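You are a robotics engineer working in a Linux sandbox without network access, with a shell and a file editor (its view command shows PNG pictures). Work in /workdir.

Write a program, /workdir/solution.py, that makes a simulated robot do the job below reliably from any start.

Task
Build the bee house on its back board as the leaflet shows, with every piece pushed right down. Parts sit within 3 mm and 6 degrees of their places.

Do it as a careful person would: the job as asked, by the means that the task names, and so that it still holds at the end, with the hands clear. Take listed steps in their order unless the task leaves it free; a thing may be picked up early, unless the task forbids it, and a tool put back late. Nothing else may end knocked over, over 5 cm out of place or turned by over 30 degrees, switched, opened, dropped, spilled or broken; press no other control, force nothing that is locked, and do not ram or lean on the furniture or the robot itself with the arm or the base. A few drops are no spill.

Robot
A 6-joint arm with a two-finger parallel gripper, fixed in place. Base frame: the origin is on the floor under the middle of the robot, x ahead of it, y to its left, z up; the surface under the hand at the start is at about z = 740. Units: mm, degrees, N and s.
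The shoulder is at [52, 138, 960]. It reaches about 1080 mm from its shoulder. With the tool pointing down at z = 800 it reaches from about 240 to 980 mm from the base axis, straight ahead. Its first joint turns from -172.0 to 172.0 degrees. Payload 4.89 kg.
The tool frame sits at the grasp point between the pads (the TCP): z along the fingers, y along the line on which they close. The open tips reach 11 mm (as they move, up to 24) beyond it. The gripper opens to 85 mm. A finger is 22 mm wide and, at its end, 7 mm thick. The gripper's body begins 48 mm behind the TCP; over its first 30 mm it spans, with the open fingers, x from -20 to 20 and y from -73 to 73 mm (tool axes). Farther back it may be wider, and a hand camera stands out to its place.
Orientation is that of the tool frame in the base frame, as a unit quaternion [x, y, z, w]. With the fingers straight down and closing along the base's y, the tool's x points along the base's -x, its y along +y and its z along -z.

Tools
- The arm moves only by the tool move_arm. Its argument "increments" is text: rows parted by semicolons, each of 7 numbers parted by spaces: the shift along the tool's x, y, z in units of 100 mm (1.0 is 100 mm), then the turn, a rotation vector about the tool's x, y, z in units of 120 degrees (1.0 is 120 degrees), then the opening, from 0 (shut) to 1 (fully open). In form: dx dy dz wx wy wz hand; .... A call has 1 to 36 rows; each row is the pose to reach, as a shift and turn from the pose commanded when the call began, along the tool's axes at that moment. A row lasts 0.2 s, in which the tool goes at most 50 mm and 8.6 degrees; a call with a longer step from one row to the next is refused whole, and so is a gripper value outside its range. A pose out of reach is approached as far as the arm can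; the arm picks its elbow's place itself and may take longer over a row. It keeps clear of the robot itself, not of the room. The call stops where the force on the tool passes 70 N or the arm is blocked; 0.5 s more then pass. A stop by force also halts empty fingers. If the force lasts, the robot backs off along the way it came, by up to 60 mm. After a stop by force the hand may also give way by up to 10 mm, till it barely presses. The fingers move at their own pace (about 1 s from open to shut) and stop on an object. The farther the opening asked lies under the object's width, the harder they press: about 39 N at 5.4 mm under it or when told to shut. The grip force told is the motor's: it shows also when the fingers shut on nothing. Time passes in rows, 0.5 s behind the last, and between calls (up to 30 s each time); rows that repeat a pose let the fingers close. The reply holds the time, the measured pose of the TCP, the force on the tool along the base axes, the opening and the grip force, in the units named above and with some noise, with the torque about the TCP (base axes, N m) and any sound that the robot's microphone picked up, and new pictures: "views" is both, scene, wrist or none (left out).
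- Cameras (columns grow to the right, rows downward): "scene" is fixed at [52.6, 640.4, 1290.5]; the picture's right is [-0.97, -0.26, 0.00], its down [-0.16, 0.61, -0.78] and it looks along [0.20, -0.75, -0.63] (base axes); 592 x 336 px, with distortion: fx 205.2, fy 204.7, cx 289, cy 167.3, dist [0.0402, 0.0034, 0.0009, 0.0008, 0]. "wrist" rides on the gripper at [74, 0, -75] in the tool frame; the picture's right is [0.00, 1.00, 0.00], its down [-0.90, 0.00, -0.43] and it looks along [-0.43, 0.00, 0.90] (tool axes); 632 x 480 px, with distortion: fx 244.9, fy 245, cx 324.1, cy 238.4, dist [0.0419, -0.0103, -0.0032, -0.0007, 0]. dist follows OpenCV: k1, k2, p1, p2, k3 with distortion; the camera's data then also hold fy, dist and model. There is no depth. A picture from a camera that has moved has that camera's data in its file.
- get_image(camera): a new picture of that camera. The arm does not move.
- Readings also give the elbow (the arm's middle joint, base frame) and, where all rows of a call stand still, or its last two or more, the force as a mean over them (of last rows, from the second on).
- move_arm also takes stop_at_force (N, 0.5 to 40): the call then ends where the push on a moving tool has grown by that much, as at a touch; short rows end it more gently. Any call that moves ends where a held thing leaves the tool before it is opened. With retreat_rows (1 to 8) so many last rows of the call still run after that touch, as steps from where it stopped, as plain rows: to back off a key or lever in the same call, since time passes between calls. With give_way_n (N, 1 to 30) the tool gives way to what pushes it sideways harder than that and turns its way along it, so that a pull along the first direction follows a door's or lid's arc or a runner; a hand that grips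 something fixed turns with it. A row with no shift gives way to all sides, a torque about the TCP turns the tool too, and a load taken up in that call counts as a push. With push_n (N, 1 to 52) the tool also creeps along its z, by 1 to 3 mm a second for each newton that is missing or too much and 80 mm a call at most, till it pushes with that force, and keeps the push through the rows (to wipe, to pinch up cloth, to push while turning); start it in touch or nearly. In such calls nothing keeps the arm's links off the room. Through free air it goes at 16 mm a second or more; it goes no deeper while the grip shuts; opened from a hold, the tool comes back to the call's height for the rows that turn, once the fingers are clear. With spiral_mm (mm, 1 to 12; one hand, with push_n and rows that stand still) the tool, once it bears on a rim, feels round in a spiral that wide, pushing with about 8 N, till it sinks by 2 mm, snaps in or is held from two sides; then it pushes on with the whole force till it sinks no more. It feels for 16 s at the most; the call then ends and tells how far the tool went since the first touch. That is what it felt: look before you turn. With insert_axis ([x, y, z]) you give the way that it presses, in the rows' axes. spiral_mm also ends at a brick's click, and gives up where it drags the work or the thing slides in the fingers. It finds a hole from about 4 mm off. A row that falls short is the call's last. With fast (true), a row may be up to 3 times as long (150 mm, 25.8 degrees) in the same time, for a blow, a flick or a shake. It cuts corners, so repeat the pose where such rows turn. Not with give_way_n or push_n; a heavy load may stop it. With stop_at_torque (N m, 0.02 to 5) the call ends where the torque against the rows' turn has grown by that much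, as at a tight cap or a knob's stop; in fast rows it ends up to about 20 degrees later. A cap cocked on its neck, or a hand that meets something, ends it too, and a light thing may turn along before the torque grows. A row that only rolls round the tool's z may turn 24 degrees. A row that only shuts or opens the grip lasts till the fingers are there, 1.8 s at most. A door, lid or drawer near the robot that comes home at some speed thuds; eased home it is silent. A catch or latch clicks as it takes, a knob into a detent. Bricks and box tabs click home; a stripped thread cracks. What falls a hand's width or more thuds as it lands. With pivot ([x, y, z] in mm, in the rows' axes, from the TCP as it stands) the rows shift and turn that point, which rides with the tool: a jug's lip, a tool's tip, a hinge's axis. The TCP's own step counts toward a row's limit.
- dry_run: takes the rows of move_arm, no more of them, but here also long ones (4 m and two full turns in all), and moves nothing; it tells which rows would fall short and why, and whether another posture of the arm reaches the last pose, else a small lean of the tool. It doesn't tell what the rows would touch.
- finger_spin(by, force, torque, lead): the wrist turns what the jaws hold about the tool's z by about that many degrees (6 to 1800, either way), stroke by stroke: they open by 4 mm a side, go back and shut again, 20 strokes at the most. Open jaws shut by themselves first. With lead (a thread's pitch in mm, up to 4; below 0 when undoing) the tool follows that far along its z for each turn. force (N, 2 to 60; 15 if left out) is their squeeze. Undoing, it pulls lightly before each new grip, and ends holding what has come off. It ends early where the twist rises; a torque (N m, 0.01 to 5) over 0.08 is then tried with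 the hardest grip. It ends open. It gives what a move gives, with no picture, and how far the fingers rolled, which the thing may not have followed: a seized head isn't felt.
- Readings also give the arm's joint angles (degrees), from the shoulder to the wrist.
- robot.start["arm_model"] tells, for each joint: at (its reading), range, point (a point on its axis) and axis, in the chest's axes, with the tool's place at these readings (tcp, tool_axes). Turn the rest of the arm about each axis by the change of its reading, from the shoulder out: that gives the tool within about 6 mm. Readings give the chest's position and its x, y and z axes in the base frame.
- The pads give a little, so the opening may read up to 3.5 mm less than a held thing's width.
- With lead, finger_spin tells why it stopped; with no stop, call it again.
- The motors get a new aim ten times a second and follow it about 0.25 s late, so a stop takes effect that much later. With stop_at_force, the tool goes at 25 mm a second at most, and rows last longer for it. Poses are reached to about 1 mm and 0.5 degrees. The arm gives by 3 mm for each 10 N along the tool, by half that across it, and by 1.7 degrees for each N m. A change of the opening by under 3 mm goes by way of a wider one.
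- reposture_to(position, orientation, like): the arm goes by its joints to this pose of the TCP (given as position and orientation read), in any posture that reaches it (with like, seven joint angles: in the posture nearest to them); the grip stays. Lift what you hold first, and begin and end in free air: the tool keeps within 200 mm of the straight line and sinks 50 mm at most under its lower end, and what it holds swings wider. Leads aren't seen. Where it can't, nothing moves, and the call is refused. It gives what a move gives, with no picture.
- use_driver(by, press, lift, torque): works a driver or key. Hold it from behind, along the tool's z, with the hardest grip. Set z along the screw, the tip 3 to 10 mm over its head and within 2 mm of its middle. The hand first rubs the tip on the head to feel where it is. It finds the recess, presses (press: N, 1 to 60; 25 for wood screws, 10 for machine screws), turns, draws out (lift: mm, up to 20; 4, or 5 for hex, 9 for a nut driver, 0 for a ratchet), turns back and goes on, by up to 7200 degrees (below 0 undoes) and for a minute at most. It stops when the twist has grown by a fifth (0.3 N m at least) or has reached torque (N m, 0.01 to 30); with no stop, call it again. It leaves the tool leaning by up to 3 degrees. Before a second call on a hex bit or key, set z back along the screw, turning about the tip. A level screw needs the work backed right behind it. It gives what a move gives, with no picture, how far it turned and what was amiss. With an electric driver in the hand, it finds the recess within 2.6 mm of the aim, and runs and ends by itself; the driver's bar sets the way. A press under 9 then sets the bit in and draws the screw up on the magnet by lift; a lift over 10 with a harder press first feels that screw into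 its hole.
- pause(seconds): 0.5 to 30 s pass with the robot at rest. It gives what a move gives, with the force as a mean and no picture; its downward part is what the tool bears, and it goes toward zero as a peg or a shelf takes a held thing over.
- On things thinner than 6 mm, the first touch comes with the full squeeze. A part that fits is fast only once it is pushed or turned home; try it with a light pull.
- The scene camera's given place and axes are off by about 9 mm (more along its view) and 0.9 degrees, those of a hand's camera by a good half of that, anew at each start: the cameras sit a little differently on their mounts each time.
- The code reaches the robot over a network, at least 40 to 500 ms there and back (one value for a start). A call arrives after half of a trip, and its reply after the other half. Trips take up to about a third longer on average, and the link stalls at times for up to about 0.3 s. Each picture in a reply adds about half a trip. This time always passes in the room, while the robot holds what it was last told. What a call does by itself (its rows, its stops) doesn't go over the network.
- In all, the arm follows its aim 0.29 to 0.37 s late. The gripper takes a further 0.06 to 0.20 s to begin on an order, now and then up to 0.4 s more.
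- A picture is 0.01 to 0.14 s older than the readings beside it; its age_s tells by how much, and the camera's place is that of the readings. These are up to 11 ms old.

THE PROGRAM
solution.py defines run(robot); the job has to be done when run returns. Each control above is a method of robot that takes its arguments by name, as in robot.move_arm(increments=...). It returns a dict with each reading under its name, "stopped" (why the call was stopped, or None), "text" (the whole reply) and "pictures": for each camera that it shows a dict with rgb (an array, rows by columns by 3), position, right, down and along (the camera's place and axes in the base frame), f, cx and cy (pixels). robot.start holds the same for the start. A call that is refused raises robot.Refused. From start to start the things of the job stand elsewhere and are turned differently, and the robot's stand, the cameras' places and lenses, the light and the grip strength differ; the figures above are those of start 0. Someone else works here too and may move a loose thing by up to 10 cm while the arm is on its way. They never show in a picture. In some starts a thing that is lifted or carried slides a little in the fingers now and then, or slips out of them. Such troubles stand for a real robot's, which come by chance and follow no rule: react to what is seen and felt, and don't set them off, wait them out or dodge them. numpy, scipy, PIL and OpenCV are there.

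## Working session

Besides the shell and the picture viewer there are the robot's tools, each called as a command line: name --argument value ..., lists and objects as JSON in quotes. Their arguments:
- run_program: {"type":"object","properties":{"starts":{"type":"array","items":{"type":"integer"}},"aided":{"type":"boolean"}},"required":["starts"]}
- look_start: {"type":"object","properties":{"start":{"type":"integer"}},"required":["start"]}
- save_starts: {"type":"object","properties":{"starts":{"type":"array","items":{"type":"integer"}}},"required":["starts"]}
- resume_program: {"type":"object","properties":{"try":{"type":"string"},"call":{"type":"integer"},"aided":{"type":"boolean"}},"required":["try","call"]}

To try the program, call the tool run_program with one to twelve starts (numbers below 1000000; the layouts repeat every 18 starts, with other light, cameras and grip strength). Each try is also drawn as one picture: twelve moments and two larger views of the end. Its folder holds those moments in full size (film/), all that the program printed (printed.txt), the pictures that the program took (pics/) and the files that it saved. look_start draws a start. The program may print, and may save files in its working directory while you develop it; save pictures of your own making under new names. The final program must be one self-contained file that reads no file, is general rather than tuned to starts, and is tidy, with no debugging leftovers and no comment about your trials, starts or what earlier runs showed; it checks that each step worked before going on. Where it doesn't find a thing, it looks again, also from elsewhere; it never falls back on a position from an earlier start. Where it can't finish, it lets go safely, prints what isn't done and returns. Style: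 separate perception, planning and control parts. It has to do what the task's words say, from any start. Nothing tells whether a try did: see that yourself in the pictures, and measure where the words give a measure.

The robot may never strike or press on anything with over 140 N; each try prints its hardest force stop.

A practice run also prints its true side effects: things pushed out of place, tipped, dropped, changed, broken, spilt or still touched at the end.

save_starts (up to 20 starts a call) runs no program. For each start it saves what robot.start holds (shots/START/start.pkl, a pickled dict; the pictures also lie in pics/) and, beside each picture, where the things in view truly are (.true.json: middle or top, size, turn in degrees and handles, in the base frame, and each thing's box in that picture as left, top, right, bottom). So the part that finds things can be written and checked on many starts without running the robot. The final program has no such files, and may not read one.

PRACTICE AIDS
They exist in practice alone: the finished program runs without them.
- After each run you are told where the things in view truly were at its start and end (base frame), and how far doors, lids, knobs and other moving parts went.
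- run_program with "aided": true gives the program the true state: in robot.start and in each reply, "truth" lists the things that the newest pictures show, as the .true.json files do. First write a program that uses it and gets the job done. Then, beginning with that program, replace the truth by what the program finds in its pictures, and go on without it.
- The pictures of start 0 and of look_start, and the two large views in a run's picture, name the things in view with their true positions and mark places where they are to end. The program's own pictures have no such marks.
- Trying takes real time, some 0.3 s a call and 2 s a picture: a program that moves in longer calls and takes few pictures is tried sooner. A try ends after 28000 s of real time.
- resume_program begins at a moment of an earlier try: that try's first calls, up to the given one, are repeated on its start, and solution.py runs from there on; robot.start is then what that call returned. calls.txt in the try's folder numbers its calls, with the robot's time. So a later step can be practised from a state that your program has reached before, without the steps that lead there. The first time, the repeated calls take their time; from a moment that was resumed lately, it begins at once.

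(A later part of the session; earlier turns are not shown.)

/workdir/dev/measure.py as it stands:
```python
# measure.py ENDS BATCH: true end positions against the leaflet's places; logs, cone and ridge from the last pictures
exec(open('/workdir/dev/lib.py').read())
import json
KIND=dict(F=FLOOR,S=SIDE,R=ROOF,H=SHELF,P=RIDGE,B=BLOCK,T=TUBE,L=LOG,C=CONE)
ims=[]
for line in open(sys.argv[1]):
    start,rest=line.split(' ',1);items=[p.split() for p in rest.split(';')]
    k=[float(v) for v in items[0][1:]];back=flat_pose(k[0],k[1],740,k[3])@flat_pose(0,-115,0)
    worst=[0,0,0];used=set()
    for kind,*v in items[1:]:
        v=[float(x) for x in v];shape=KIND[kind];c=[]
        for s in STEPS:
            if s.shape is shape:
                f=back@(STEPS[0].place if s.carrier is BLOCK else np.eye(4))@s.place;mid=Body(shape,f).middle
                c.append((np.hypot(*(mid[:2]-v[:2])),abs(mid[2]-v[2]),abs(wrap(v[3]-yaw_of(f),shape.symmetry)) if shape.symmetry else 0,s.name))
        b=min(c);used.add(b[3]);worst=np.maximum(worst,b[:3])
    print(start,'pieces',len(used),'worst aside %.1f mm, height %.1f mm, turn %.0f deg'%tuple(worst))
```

View /workdir/dev/a.png

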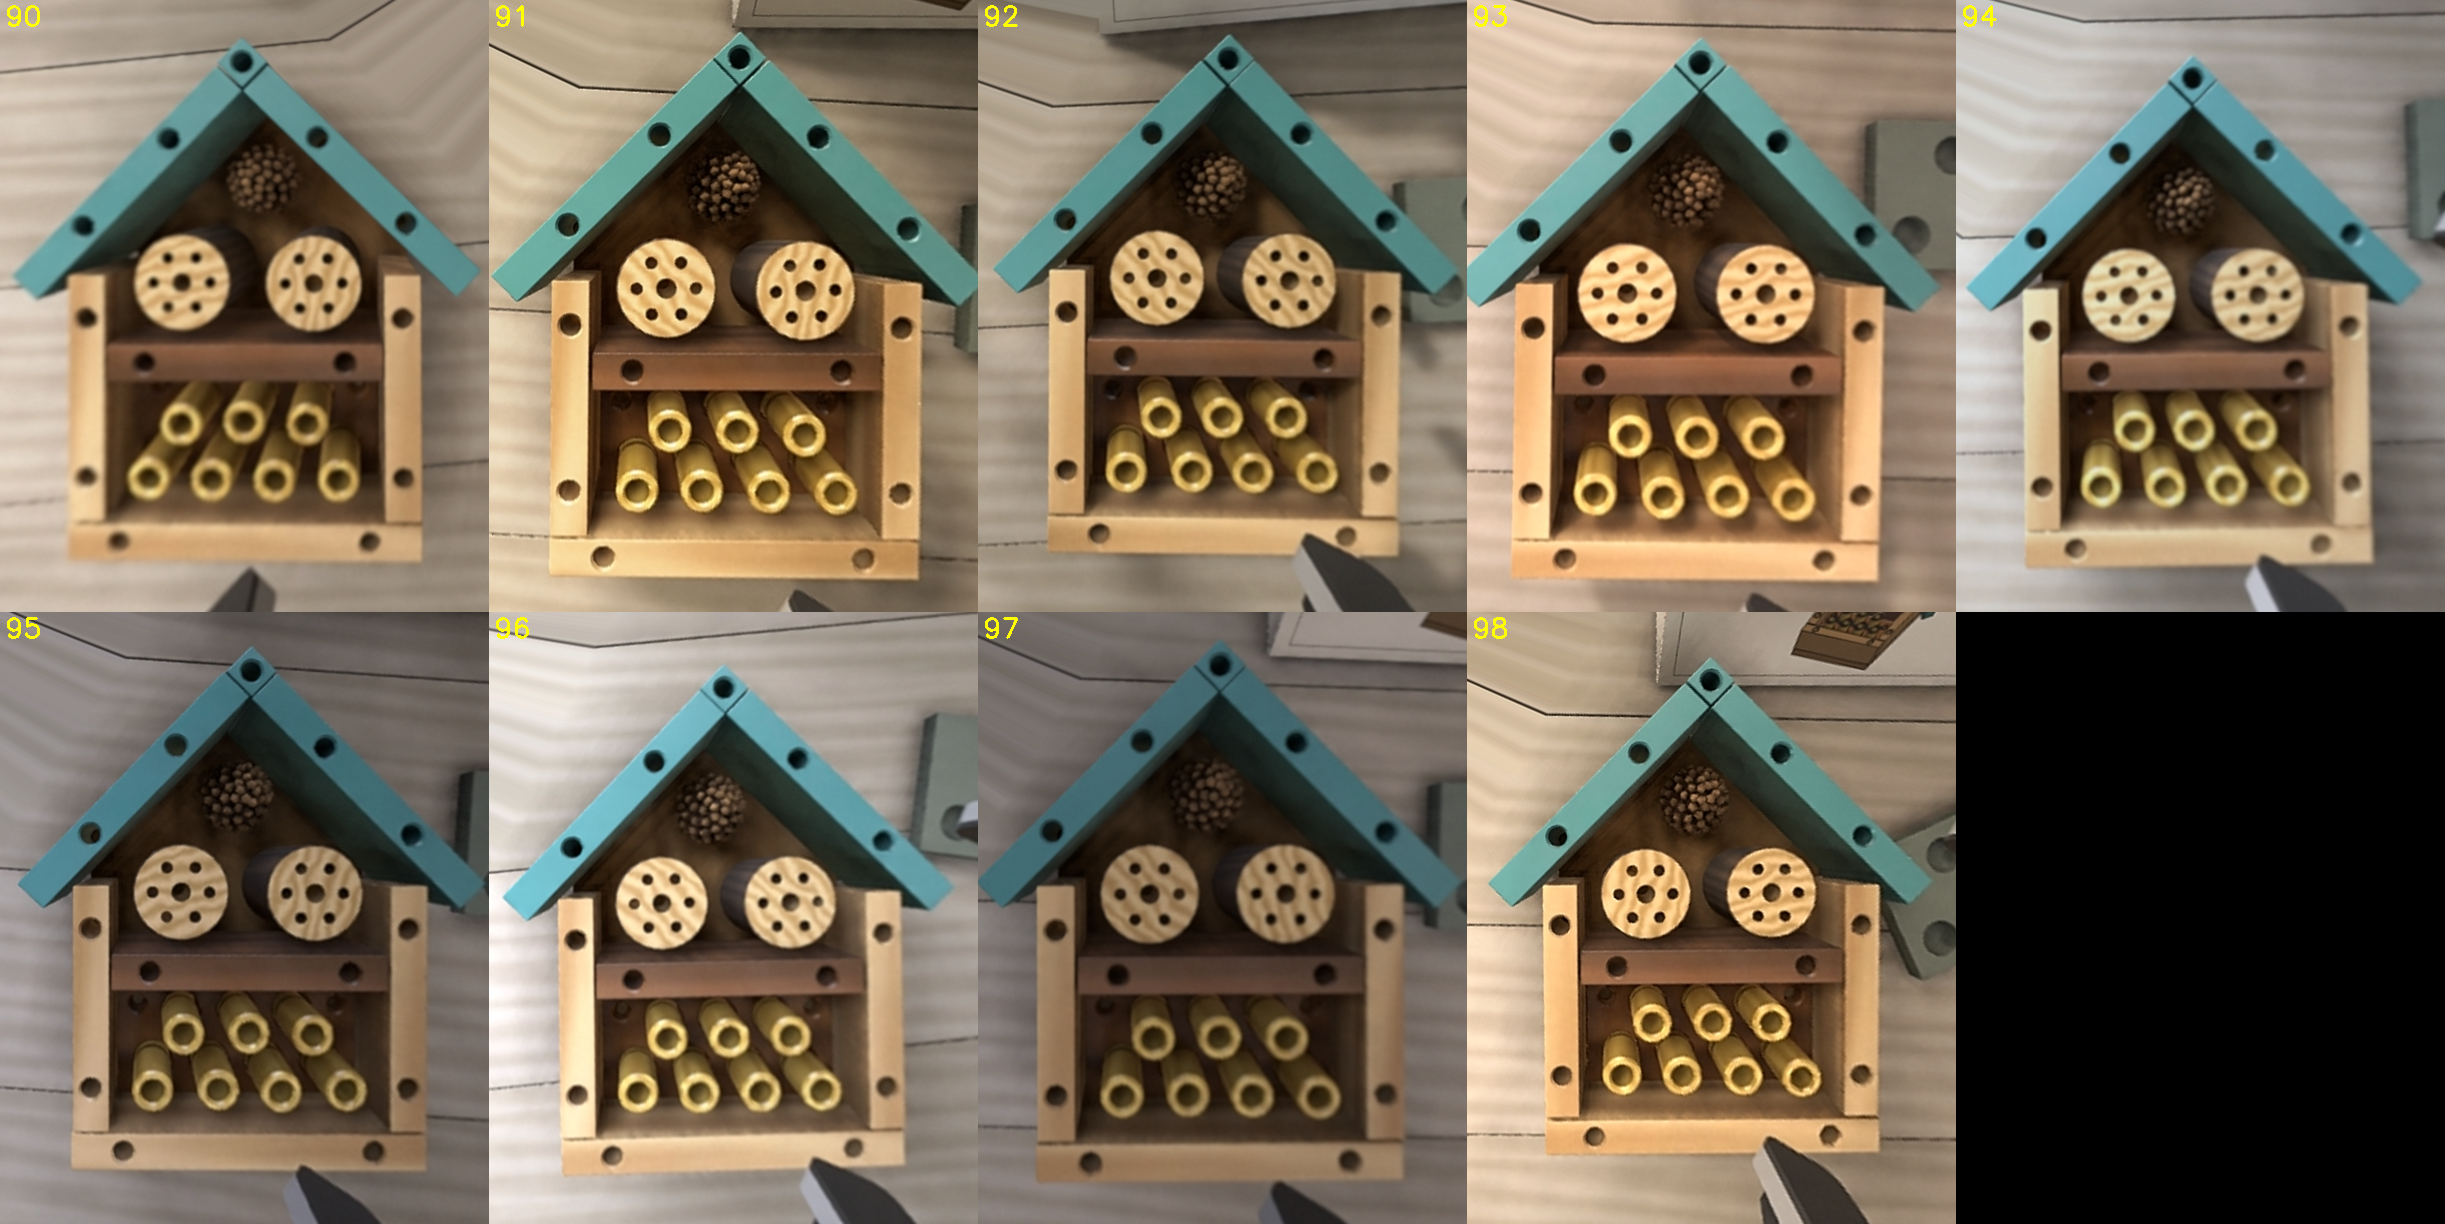

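run_program --starts '[99,100,101,102,103,104,105,106,107]'

```text
start 99: the program ran to its end; ended at 779 s after 249 calls; force stops 0; side effects: none; picture: runs/017_start99/film.png
truly, at the start (base frame, mm): bee house back board middle [736.0, 265.0, 760.0], turned -99.0 degrees; floor board middle [706.0, 399.0, 767.0], turned 2.0 degrees; side board middle [705.0, 433.0, 767.0], turned 0.0 degrees; roof board middle [698.0, 477.0, 767.0], turned 8.0 degrees; shelf board middle [625.0, 530.0, 767.0], turned -2.0 degrees; side board middle [858.0, 538.0, 767.0], turned 177.0 degrees; roof board middle [679.0, 670.0, 767.0], turned 10.0 degrees; ridge post middle [660.0, 577.0, 767.0], turned -20.0 degrees; nesting block middle [599.0, 1.0, 754.0], turned 18.0 degrees; bamboo tube middle [857.0, 45.0, 764.0], turned 74.0 degrees; bamboo tube middle [483.0, 279.0, 764.0], turned 159.0 degrees; bamboo tube middle [841.0, 7.0, 764.0], turned 122.0 degrees; bamboo tube middle [844.0, 132.0, 764.0], turned 137.0 degrees; bamboo tube middle [565.0, 79.0, 764.0], turned -129.0 degrees; bamboo tube middle [716.0, -113.0, 764.0], turned 166.0 degrees; bamboo tube middle [574.0, 271.0, 764.0], turned -35.0 degrees
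truly, at the end (base frame, mm): bee house back board middle [737.0, 262.0, 760.0], turned -99.0 degrees; floor board middle [632.0, 280.0, 785.0], turned 81.0 degrees; side board middle [705.0, 338.0, 785.0], turned -10.0 degrees; roof board middle [796.0, 305.0, 785.0], turned -54.0 degrees; shelf board middle [710.0, 266.0, 785.0], turned 81.0 degrees; side board middle [682.0, 200.0, 786.0], turned 170.0 degrees; roof board middle [780.0, 203.0, 786.0], turned 35.0 degrees; ridge post middle [840.0, 246.0, 785.0], turned 36.0 degrees; nesting block middle [671.0, 273.0, 772.0], turned -99.0 degrees; bamboo tube middle [689.0, 299.0, 788.0], turned 63.0 degrees; bamboo tube middle [657.0, 262.0, 788.0], turned -147.0 degrees; bamboo tube middle [666.0, 317.0, 788.0], turned 111.0 degrees; bamboo tube middle [662.0, 289.0, 788.0], turned -166.0 degrees; bamboo tube middle [653.0, 234.0, 789.0], turned -79.0 degrees; bamboo tube middle [684.0, 271.0, 788.0], turned 93.0 degrees; bamboo tube middle [680.0, 244.0, 789.0], turned -108.0 degrees
floor: the floor board slipped out
The bee house is built.

start 100: the program ran to its end; ended at 743 s after 232 calls; force stops 0; side effects: none; picture: runs/017_start100/film.png
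truly, at the start (base frame, mm): bee house back board middle [615.0, 233.0, 760.0], turned -90.0 degrees; floor board middle [654.0, 343.0, 767.0], turned 5.0 degrees; side board middle [615.0, 390.0, 767.0], turned 3.0 degrees; roof board middle [721.0, 436.0, 767.0], turned 4.0 degrees; shelf board middle [491.0, 535.0, 767.0], turned 128.0 degrees; side board middle [710.0, 500.0, 767.0], turned 158.0 degrees; roof board middle [706.0, 621.0, 767.0], turned -14.0 degrees; ridge post middle [864.0, 455.0, 767.0], turned -17.0 degrees; nesting block middle [430.0, 83.0, 754.0], turned -72.0 degrees; bamboo tube middle [532.0, 5.0, 764.0], turned -83.0 degrees; bamboo tube middle [612.0, -111.0, 764.0], turned -176.0 degrees; bamboo tube middle [815.0, -172.0, 764.0], turned 48.0 degrees; bamboo tube middle [505.0, -230.0, 764.0], turned 167.0 degrees; bamboo tube middle [598.0, -8.0, 764.0], turned 139.0 degrees; bamboo tube middle [744.0, -139.0, 764.0], turned -5.0 degrees; bamboo tube middle [534.0, -156.0, 764.0], turned -103.0 degrees
truly, at the end (base frame, mm): bee house back board middle [615.0, 236.0, 760.0], turned -90.0 degrees; floor board middle [508.0, 235.0, 785.0], turned -90.0 degrees; side board middle [571.0, 306.0, 785.0], turned 0.0 degrees; roof board middle [666.0, 184.0, 786.0], turned 45.0 degrees; shelf board middle [587.0, 236.0, 785.0], turned -90.0 degrees; side board middle [571.0, 165.0, 786.0], turned -180.0 degrees; roof board middle [667.0, 288.0, 785.0], turned -44.0 degrees; ridge post middle [719.0, 237.0, 785.0], turned -45.0 degrees; nesting block middle [548.0, 235.0, 772.0], turned -90.0 degrees; bamboo tube middle [536.0, 222.0, 788.0], turned -24.0 degrees; bamboo tube middle [536.0, 193.0, 789.0], turned -115.0 degrees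; bamboo tube middle [536.0, 277.0, 788.0], turned 72.0 degrees; bamboo tube middle [560.0, 263.0, 788.0], turned -178.0 degrees; bamboo tube middle [561.0, 208.0, 789.0], turned 77.0 degrees; bamboo tube middle [535.0, 249.0, 788.0], turned 55.0 degrees; bamboo tube middle [560.0, 236.0, 788.0], turned -167.0 degrees
The bee house is built.

start 101: the program ran to its end; ended at 875 s after 276 calls; force stops 0; side effects: none; picture: runs/017_start101/film.png
truly, at the start (base frame, mm): bee house back board middle [659.0, 240.0, 760.0], turned -84.0 degrees; floor board middle [631.0, 377.0, 767.0], turned 6.0 degrees; side board middle [660.0, 431.0, 767.0], turned -1.0 degrees; roof board middle [551.0, 518.0, 767.0], turned 80.0 degrees; shelf board middle [726.0, 486.0, 767.0], turned 11.0 degrees; side board middle [673.0, 552.0, 767.0], turned 25.0 degrees; roof board middle [667.0, 665.0, 767.0], turned 126.0 degrees; ridge post middle [465.0, 264.0, 767.0], turned 93.0 degrees; nesting block middle [501.0, 32.0, 754.0], turned -3.0 degrees; bamboo tube middle [736.0, -136.0, 764.0], turned -96.0 degrees; bamboo tube middle [602.0, -45.0, 764.0], turned 167.0 degrees; bamboo tube middle [573.0, 94.0, 764.0], turned -109.0 degrees; bamboo tube middle [571.0, -104.0, 764.0], turned -68.0 degrees; bamboo tube middle [748.0, -195.0, 764.0], turned 151.0 degrees; bamboo tube middle [814.0, 287.0, 764.0], turned 9.0 degrees; bamboo tube middle [555.0, -184.0, 764.0], turned -153.0 degrees
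truly, at the end (base frame, mm): bee house back board middle [659.0, 240.0, 760.0], turned -84.0 degrees; floor board middle [552.0, 228.0, 785.0], turned -84.0 degrees; side board middle [607.0, 305.0, 785.0], turned 6.0 degrees; roof board middle [716.0, 195.0, 786.0], turned 51.0 degrees; shelf board middle [631.0, 237.0, 785.0], turned -84.0 degrees; side board middle [623.0, 165.0, 786.0], turned 6.0 degrees; roof board middle [704.0, 298.0, 785.0], turned 140.0 degrees; ridge post middle [762.0, 252.0, 785.0], turned 51.0 degrees; nesting block middle [592.0, 233.0, 772.0], turned -84.0 degrees; bamboo tube middle [584.0, 190.0, 789.0], turned -115.0 degrees; bamboo tube middle [582.0, 217.0, 788.0], turned -5.0 degrees; bamboo tube middle [575.0, 273.0, 788.0], turned 168.0 degrees; bamboo tube middle [608.0, 207.0, 789.0], turned -47.0 degrees; bamboo tube middle [579.0, 246.0, 788.0], turned -88.0 degrees; drilled log middle [661.0, 270.0, 783.0], turned -24.0 degrees; drilled log middle [668.0, 211.0, 783.0], turned 97.0 degrees
bamboo tube 4: the bamboo tube slipped out
left log: the drilled log slipped out
pine cone: the hand did not get hold of the pine cone
The bee house is built.

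start 102: the program ran to its end; ended at 710 s after 232 calls; force stops 0; side effects: none; picture: runs/017_start102/film.png
truly, at the start (base frame, mm): bee house back board middle [680.0, 300.0, 760.0], turned -90.0 degrees; floor board middle [601.0, 420.0, 767.0], turned -166.0 degrees; side board middle [673.0, 475.0, 767.0], turned 6.0 degrees; roof board middle [633.0, 527.0, 767.0], turned 4.0 degrees; shelf board middle [671.0, 588.0, 767.0], turned -6.0 degrees; side board middle [655.0, 627.0, 767.0], turned 0.0 degrees; roof board middle [631.0, 667.0, 767.0], turned 4.0 degrees; ridge post middle [644.0, 708.0, 767.0], turned -118.0 degrees; nesting block middle [432.0, 130.0, 754.0], turned -44.0 degrees; bamboo tube middle [603.0, -24.0, 764.0], turned 156.0 degrees; bamboo tube middle [609.0, 75.0, 764.0], turned -95.0 degrees; bamboo tube middle [480.0, 333.0, 764.0], turned -56.0 degrees; bamboo tube middle [589.0, 141.0, 764.0], turned -84.0 degrees; bamboo tube middle [788.0, 134.0, 764.0], turned 124.0 degrees; bamboo tube middle [624.0, -93.0, 764.0], turned 152.0 degrees; bamboo tube middle [786.0, 187.0, 764.0], turned -5.0 degrees
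truly, at the end (base frame, mm): bee house back board middle [680.0, 300.0, 760.0], turned -90.0 degrees; floor board middle [573.0, 300.0, 785.0], turned -90.0 degrees; side board middle [637.0, 370.0, 785.0], turned 0.0 degrees; roof board middle [732.0, 248.0, 786.0], turned 45.0 degrees; shelf board middle [652.0, 300.0, 785.0], turned -90.0 degrees; side board middle [636.0, 230.0, 786.0], turned 0.0 degrees; roof board middle [731.0, 352.0, 785.0], turned -45.0 degrees; ridge post middle [783.0, 300.0, 785.0], turned -135.0 degrees; nesting block middle [613.0, 301.0, 772.0], turned -90.0 degrees; bamboo tube middle [626.0, 328.0, 788.0], turned 166.0 degrees; bamboo tube middle [601.0, 287.0, 788.0], turned -34.0 degrees; bamboo tube middle [601.0, 315.0, 788.0], turned 8.0 degrees; bamboo tube middle [625.0, 273.0, 789.0], turned -142.0 degrees; bamboo tube middle [625.0, 301.0, 788.0], turned 64.0 degrees; bamboo tube middle [600.0, 259.0, 789.0], turned -148.0 degrees; bamboo tube middle [601.0, 343.0, 788.0], turned 1.0 degrees
The bee house is built.

start 103: the program ran to its end; ended at 749 s after 259 calls; force stops 0; side effects: none; picture: runs/017_start103/film.png
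truly, at the start (base frame, mm): bee house back board middle [795.0, 292.0, 760.0], turned -90.0 degrees; floor board middle [654.0, 402.0, 767.0], turned 179.0 degrees; side board middle [631.0, 473.0, 767.0], turned 4.0 degrees; roof board middle [740.0, 531.0, 767.0], turned -3.0 degrees; shelf board middle [586.0, 521.0, 767.0], turned -3.0 degrees; side board middle [701.0, 602.0, 767.0], turned -14.0 degrees; roof board middle [785.0, 669.0, 767.0], turned 170.0 degrees; ridge post middle [801.0, 453.0, 767.0], turned -148.0 degrees; nesting block middle [699.0, 110.0, 754.0], turned -93.0 degrees; bamboo tube middle [575.0, 226.0, 764.0], turned -122.0 degrees; bamboo tube middle [888.0, 160.0, 764.0], turned 24.0 degrees; bamboo tube middle [518.0, 225.0, 764.0], turned -14.0 degrees; bamboo tube middle [731.0, -3.0, 764.0], turned -161.0 degrees; bamboo tube middle [618.0, -90.0, 764.0], turned -93.0 degrees; bamboo tube middle [640.0, 306.0, 764.0], turned -110.0 degrees; bamboo tube middle [919.0, 32.0, 764.0], turned -20.0 degrees
truly, at the end (base frame, mm): bee house back board middle [794.0, 292.0, 760.0], turned -90.0 degrees; floor board middle [686.0, 292.0, 785.0], turned 90.0 degrees; side board middle [750.0, 222.0, 786.0], turned 0.0 degrees; roof board middle [844.0, 344.0, 785.0], turned -45.0 degrees; shelf board middle [766.0, 292.0, 785.0], turned -90.0 degrees; side board middle [749.0, 362.0, 785.0], turned 0.0 degrees; roof board middle [845.0, 241.0, 786.0], turned -135.0 degrees; nesting block middle [726.0, 292.0, 772.0], turned -90.0 degrees; bamboo tube middle [738.0, 320.0, 788.0], turned -89.0 degrees; bamboo tube middle [739.0, 292.0, 788.0], turned -36.0 degrees; bamboo tube middle [713.0, 306.0, 788.0], turned 42.0 degrees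; bamboo tube middle [713.0, 333.0, 788.0], turned -129.0 degrees; bamboo tube middle [713.0, 278.0, 788.0], turned -27.0 degrees; bamboo tube middle [714.0, 249.0, 789.0], turned -48.0 degrees; bamboo tube middle [739.0, 263.0, 789.0], turned -77.0 degrees; drilled log middle [800.0, 322.0, 783.0], turned 30.0 degrees
left side: the side board slipped out
right roof: the roof board slipped out
The bee house is built.

start 104: the program ran to its end; ended at 795 s after 246 calls; force stops 0; side effects: none; picture: runs/017_start104/film.png
truly, at the start (base frame, mm): bee house back board middle [697.0, 252.0, 760.0], turned -83.0 degrees; floor board middle [709.0, 374.0, 767.0], turned 6.0 degrees; side board middle [674.0, 428.0, 767.0], turned 13.0 degrees; roof board middle [696.0, 510.0, 767.0], turned -4.0 degrees; shelf board middle [827.0, 517.0, 767.0], turned -122.0 degrees; side board middle [705.0, 570.0, 767.0], turned 27.0 degrees; roof board middle [782.0, 669.0, 767.0], turned 0.0 degrees; ridge post middle [917.0, 504.0, 767.0], turned -105.0 degrees; nesting block middle [643.0, 78.0, 754.0], turned -109.0 degrees; bamboo tube middle [699.0, -192.0, 764.0], turned -112.0 degrees; bamboo tube middle [535.0, 150.0, 764.0], turned 10.0 degrees; bamboo tube middle [533.0, -72.0, 764.0], turned 50.0 degrees; bamboo tube middle [488.0, 153.0, 764.0], turned 156.0 degrees; bamboo tube middle [840.0, 407.0, 764.0], turned -111.0 degrees; bamboo tube middle [602.0, -38.0, 764.0], turned 73.0 degrees; bamboo tube middle [670.0, -244.0, 764.0], turned 91.0 degrees
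truly, at the end (base frame, mm): bee house back board middle [695.0, 252.0, 760.0], turned -84.0 degrees; floor board middle [589.0, 241.0, 785.0], turned -84.0 degrees; side board middle [645.0, 317.0, 785.0], turned 6.0 degrees; roof board middle [741.0, 309.0, 785.0], turned -40.0 degrees; shelf board middle [668.0, 249.0, 785.0], turned 96.0 degrees; side board middle [658.0, 179.0, 786.0], turned 5.0 degrees; roof board middle [752.0, 206.0, 786.0], turned 51.0 degrees; ridge post middle [798.0, 263.0, 785.0], turned -129.0 degrees; nesting block middle [629.0, 245.0, 772.0], turned -84.0 degrees; bamboo tube middle [641.0, 246.0, 788.0], turned -168.0 degrees; bamboo tube middle [613.0, 286.0, 788.0], turned 39.0 degrees; bamboo tube middle [644.0, 219.0, 789.0], turned -14.0 degrees; bamboo tube middle [639.0, 275.0, 788.0], turned 170.0 degrees; bamboo tube middle [621.0, 202.0, 789.0], turned -40.0 degrees; bamboo tube middle [617.0, 230.0, 788.0], turned 144.0 degrees; bamboo tube middle [615.0, 258.0, 788.0], turned 162.0 degrees
The bee house is built.

start 105: the program ran to its end; ended at 654 s after 224 calls; force stops 0; side effects: none; picture: runs/017_start105/film.png
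truly, at the start (base frame, mm): bee house back board middle [644.0, 318.0, 760.0], turned -89.0 degrees; floor board middle [624.0, 442.0, 767.0], turned 7.0 degrees; side board middle [583.0, 493.0, 767.0], turned 6.0 degrees; roof board middle [760.0, 547.0, 767.0], turned -163.0 degrees; shelf board middle [506.0, 552.0, 767.0], turned 20.0 degrees; side board middle [626.0, 632.0, 767.0], turned -33.0 degrees; roof board middle [488.0, 676.0, 767.0], turned 11.0 degrees; ridge post middle [714.0, 602.0, 767.0], turned 22.0 degrees; nesting block middle [440.0, 84.0, 754.0], turned -179.0 degrees; bamboo tube middle [445.0, 343.0, 764.0], turned 89.0 degrees; bamboo tube middle [758.0, 184.0, 764.0], turned -130.0 degrees; bamboo tube middle [481.0, -145.0, 764.0], turned -58.0 degrees; bamboo tube middle [468.0, -28.0, 764.0], turned 84.0 degrees; bamboo tube middle [512.0, -186.0, 764.0], turned 37.0 degrees; bamboo tube middle [542.0, 170.0, 764.0], turned -119.0 degrees; bamboo tube middle [421.0, -32.0, 764.0], turned 31.0 degrees
truly, at the end (base frame, mm): bee house back board middle [645.0, 320.0, 760.0], turned -88.0 degrees; floor board middle [538.0, 316.0, 785.0], turned -88.0 degrees; side board middle [599.0, 388.0, 785.0], turned 2.0 degrees; roof board middle [698.0, 269.0, 786.0], turned -133.0 degrees; shelf board middle [617.0, 319.0, 785.0], turned -88.0 degrees; side board middle [604.0, 249.0, 786.0], turned 2.0 degrees; roof board middle [695.0, 373.0, 785.0], turned -42.0 degrees; ridge post middle [749.0, 324.0, 785.0], turned -43.0 degrees; nesting block middle [578.0, 318.0, 772.0], turned -88.0 degrees; bamboo tube middle [592.0, 290.0, 789.0], turned 26.0 degrees; bamboo tube middle [590.0, 345.0, 788.0], turned -110.0 degrees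; bamboo tube middle [565.0, 359.0, 788.0], turned -26.0 degrees; bamboo tube middle [566.0, 332.0, 788.0], turned 140.0 degrees; bamboo tube middle [591.0, 318.0, 788.0], turned -28.0 degrees; bamboo tube middle [566.0, 304.0, 788.0], turned -53.0 degrees; bamboo tube middle [567.0, 275.0, 789.0], turned 98.0 degrees
The bee house is built.

start 106: the program ran to its end; ended at 696 s after 235 calls; force stops 0; side effects: none; picture: runs/017_start106/film.png
truly, at the start (base frame, mm): bee house back board middle [649.0, 192.0, 760.0], turned -84.0 degrees; floor board middle [663.0, 315.0, 767.0], turned 7.0 degrees; side board middle [506.0, 344.0, 767.0], turned 10.0 degrees; roof board middle [621.0, 442.0, 767.0], turned -3.0 degrees; shelf board middle [617.0, 489.0, 767.0], turned 4.0 degrees; side board middle [481.0, 520.0, 767.0], turned -21.0 degrees; roof board middle [738.0, 558.0, 767.0], turned -26.0 degrees; ridge post middle [734.0, 431.0, 767.0], turned -77.0 degrees; nesting block middle [537.0, 2.0, 754.0], turned -95.0 degrees; bamboo tube middle [573.0, -95.0, 764.0], turned 117.0 degrees; bamboo tube middle [747.0, 60.0, 764.0], turned -33.0 degrees; bamboo tube middle [456.0, 13.0, 764.0], turned 33.0 degrees; bamboo tube middle [659.0, -208.0, 764.0], turned -127.0 degrees; bamboo tube middle [718.0, -135.0, 764.0], turned 139.0 degrees; bamboo tube middle [514.0, -244.0, 764.0], turned -78.0 degrees; bamboo tube middle [491.0, 94.0, 764.0], turned 15.0 degrees
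truly, at the end (base frame, mm): bee house back board middle [652.0, 190.0, 760.0], turned -85.0 degrees; floor board middle [545.0, 181.0, 785.0], turned 95.0 degrees; side board middle [613.0, 116.0, 786.0], turned 5.0 degrees; roof board middle [707.0, 143.0, 786.0], turned 50.0 degrees; shelf board middle [624.0, 187.0, 785.0], turned -85.0 degrees; side board middle [602.0, 256.0, 785.0], turned 5.0 degrees; roof board middle [699.0, 245.0, 785.0], turned -40.0 degrees; ridge post middle [755.0, 199.0, 785.0], turned -130.0 degrees; nesting block middle [585.0, 185.0, 772.0], turned -85.0 degrees; bamboo tube middle [600.0, 158.0, 789.0], turned 61.0 degrees; bamboo tube middle [574.0, 169.0, 788.0], turned 28.0 degrees; bamboo tube middle [595.0, 213.0, 788.0], turned 41.0 degrees; bamboo tube middle [572.0, 197.0, 788.0], turned -66.0 degrees; bamboo tube middle [569.0, 225.0, 788.0], turned 147.0 degrees; bamboo tube middle [597.0, 185.0, 788.0], turned -133.0 degrees; bamboo tube middle [576.0, 142.0, 789.0], turned 99.0 degrees
The bee house is built.

start 107: the program ran to its end; ended at 834 s after 289 calls; force stops 0; side effects: none; picture: runs/017_start107/film.png
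truly, at the start (base frame, mm): bee house back board middle [696.0, 306.0, 760.0], turned -101.0 degrees; floor board middle [768.0, 443.0, 767.0], turned 1.0 degrees; side board middle [607.0, 476.0, 767.0], turned -21.0 degrees; roof board middle [656.0, 541.0, 767.0], turned 6.0 degrees; shelf board middle [715.0, 587.0, 767.0], turned -1.0 degrees; side board middle [849.0, 578.0, 767.0], turned 16.0 degrees; roof board middle [810.0, 737.0, 767.0], turned -43.0 degrees; ridge post middle [954.0, 447.0, 767.0], turned 45.0 degrees; nesting block middle [669.0, 116.0, 754.0], turned -87.0 degrees; bamboo tube middle [806.0, 123.0, 768.0], turned -91.0 degrees; bamboo tube middle [905.0, 140.0, 764.0], turned 5.0 degrees; bamboo tube middle [822.0, -63.0, 764.0], turned -158.0 degrees; bamboo tube middle [568.0, -64.0, 764.0], turned -88.0 degrees; bamboo tube middle [896.0, 198.0, 764.0], turned 75.0 degrees; bamboo tube middle [776.0, -159.0, 764.0], turned -76.0 degrees; bamboo tube middle [849.0, -119.0, 764.0], turned -173.0 degrees
truly, at the end (base frame, mm): bee house back board middle [696.0, 305.0, 760.0], turned -101.0 degrees; floor board middle [591.0, 326.0, 785.0], turned 78.0 degrees; side board middle [667.0, 382.0, 785.0], turned -11.0 degrees; roof board middle [757.0, 346.0, 785.0], turned -56.0 degrees; shelf board middle [669.0, 311.0, 785.0], turned 79.0 degrees; side board middle [639.0, 245.0, 786.0], turned -12.0 degrees; roof board middle [737.0, 244.0, 786.0], turned 34.0 degrees; ridge post middle [798.0, 285.0, 785.0], turned 34.0 degrees; nesting block middle [631.0, 318.0, 772.0], turned -101.0 degrees; bamboo tube middle [622.0, 334.0, 788.0], turned -39.0 degrees; bamboo tube middle [638.0, 289.0, 789.0], turned -70.0 degrees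; bamboo tube middle [616.0, 307.0, 788.0], turned -116.0 degrees; bamboo tube middle [643.0, 316.0, 788.0], turned -161.0 degrees; bamboo tube middle [610.0, 279.0, 789.0], turned 121.0 degrees; bamboo tube middle [649.0, 344.0, 788.0], turned -56.0 degrees; bamboo tube middle [627.0, 362.0, 788.0], turned -162.0 degrees
nesting block: the hand did not get hold of the nesting block
The bee house is built.
```

```bash
cd /workdir; cat > dev/ends_017.txt <<'E'
99 K 737 262 760 -99; F 632 280 785 81; S 705 338 785 -10; R 796 305 785 -54; H 710 266 785 81; S 682 200 786 170; R 780 203 786 35; P 840 246 785 36; B 671 273 772 -99; T 689 299 788; T 657 262 788; T 666 317 788; T 662 289 788; T 653 234 789; T 684 271 788; T 680 244 789
100 K 615 236 760 -90; F 508 235 785 -90; S 571 306 785 0; R 666 184 786 45; H 587 236 785 -90; S 571 165 786 -180; R 667 288 785 -44; P 719 237 785 -45; B 548 235 772 -90; T 536 222 788; T 536 193 789; T 536 277 788; T 560 263 788; T 561 208 789; T 535 249 788; T 560 236 788
101 K 659 240 760 -84; F 552 228 785 -84; S 607 305 785 6; R 716 195 786 51; H 631 237 785 -84; S 623 165 786 6; R 704 298 785 140; P 762 252 785 51; B 592 233 772 -84; T 584 190 789; T 582 217 788; T 575 273 788; T 608 207 789; T 579 246 788; L 661 270 783 -24; L 668 211 783 97
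102 K 680 300 760 -90; F 573 300 785 -90; S 637 370 785 0; R 732 248 786 45; H 652 300 785 -90; S 636 230 786 0; R 731 352 785 -45; P 783 300 785 -135; B 613 301 772 -90; T 626 328 788; T 601 287 788; T 601 315 788; T 625 273 789; T 625 301 788; T 600 259 789; T 601 343 788
103 K 794 292 760 -90; F 686 292 785 90; S 750 222 786 0; R 844 344 785 -45; H 766 292 785 -90; S 749 362 785 0; R 845 241 786 -135; B 726 292 772 -90; T 738 320 788; T 739 292 788; T 713 306 788; T 713 333 788; T 713 278 788; T 714 249 789; T 739 263 789; L 800 322 783 30
104 K 695 252 760 -84; F 589 241 785 -84; S 645 317 785 6; R 741 309 785 -40; H 668 249 785 96; S 658 179 786 5; R 752 206 786 51; P 798 263 785 -129; B 629 245 772 -84; T 641 246 788; T 613 286 788; T 644 219 789; T 639 275 788; T 621 202 789; T 617 230 788; T 615 258 788
105 K 645 320 760 -88; F 538 316 785 -88; S 599 388 785 2; R 698 269 786 -133; H 617 319 785 -88; S 604 249 786 2; R 695 373 785 -42; P 749 324 785 -43; B 578 318 772 -88; T 592 290 789; T 590 345 788; T 565 359 788; T 566 332 788; T 591 318 788; T 566 304 788; T 567 275 789
106 K 652 190 760 -85; F 545 181 785 95; S 613 116 786 5; R 707 143 786 50; H 624 187 785 -85; S 602 256 785 5; R 699 245 785 -40; P 755 199 785 -130; B 585 185 772 -85; T 600 158 789; T 574 169 788; T 595 213 788; T 572 197 788; T 569 225 788; T 597 185 788; T 576 142 789
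107 K 696 305 760 -101; F 591 326 785 78; S 667 382 785 -11; R 757 346 785 -56; H 669 311 785 79; S 639 245 786 -12; R 737 244 786 34; P 798 285 785 34; B 631 318 772 -101; T 622 334 788; T 638 289 789; T 616 307 788; T 643 316 788; T 610 279 789; T 649 344 788; T 627 362 788
E
python3 dev/measure.py dev/ends_017.txt; python3 dev/tops.py dev/ends_017.txt 017; cat runs/01[67]_*/printed.txt | sed 's/.*: //' | sort | uniq -c; grep -l slipped runs/01[67]_*/printed.txt | wc -l
```

```text
99 pieces 15 worst aside 2.1 mm, height 0.6 mm, turn 1 deg
100 pieces 15 worst aside 1.4 mm, height 0.6 mm, turn 1 deg
101 pieces 15 worst aside 1.3 mm, height 0.6 mm, turn 1 deg
102 pieces 15 worst aside 1.4 mm, height 0.6 mm, turn 0 deg
103 pieces 15 worst aside 1.7 mm, height 0.6 mm, turn 0 deg
104 pieces 15 worst aside 2.0 mm, height 0.6 mm, turn 1 deg
105 pieces 15 worst aside 1.6 mm, height 0.6 mm, turn 1 deg
106 pieces 15 worst aside 1.3 mm, height 0.6 mm, turn 0 deg
107 pieces 15 worst aside 1.9 mm, height 0.6 mm, turn 1 deg
     18 The bee house is built.
      2 the bamboo tube slipped out
      3 the drilled log slipped out
      1 the floor board slipped out
      1 the hand did not get hold of the drilled log
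      1 the hand did not get hold of the nesting block
      1 the hand did not get hold of the pine cone
      2 the roof board slipped out
      2 the shelf board slipped out
      1 the side board is not where it was
      1 the side board slipped out
7
```

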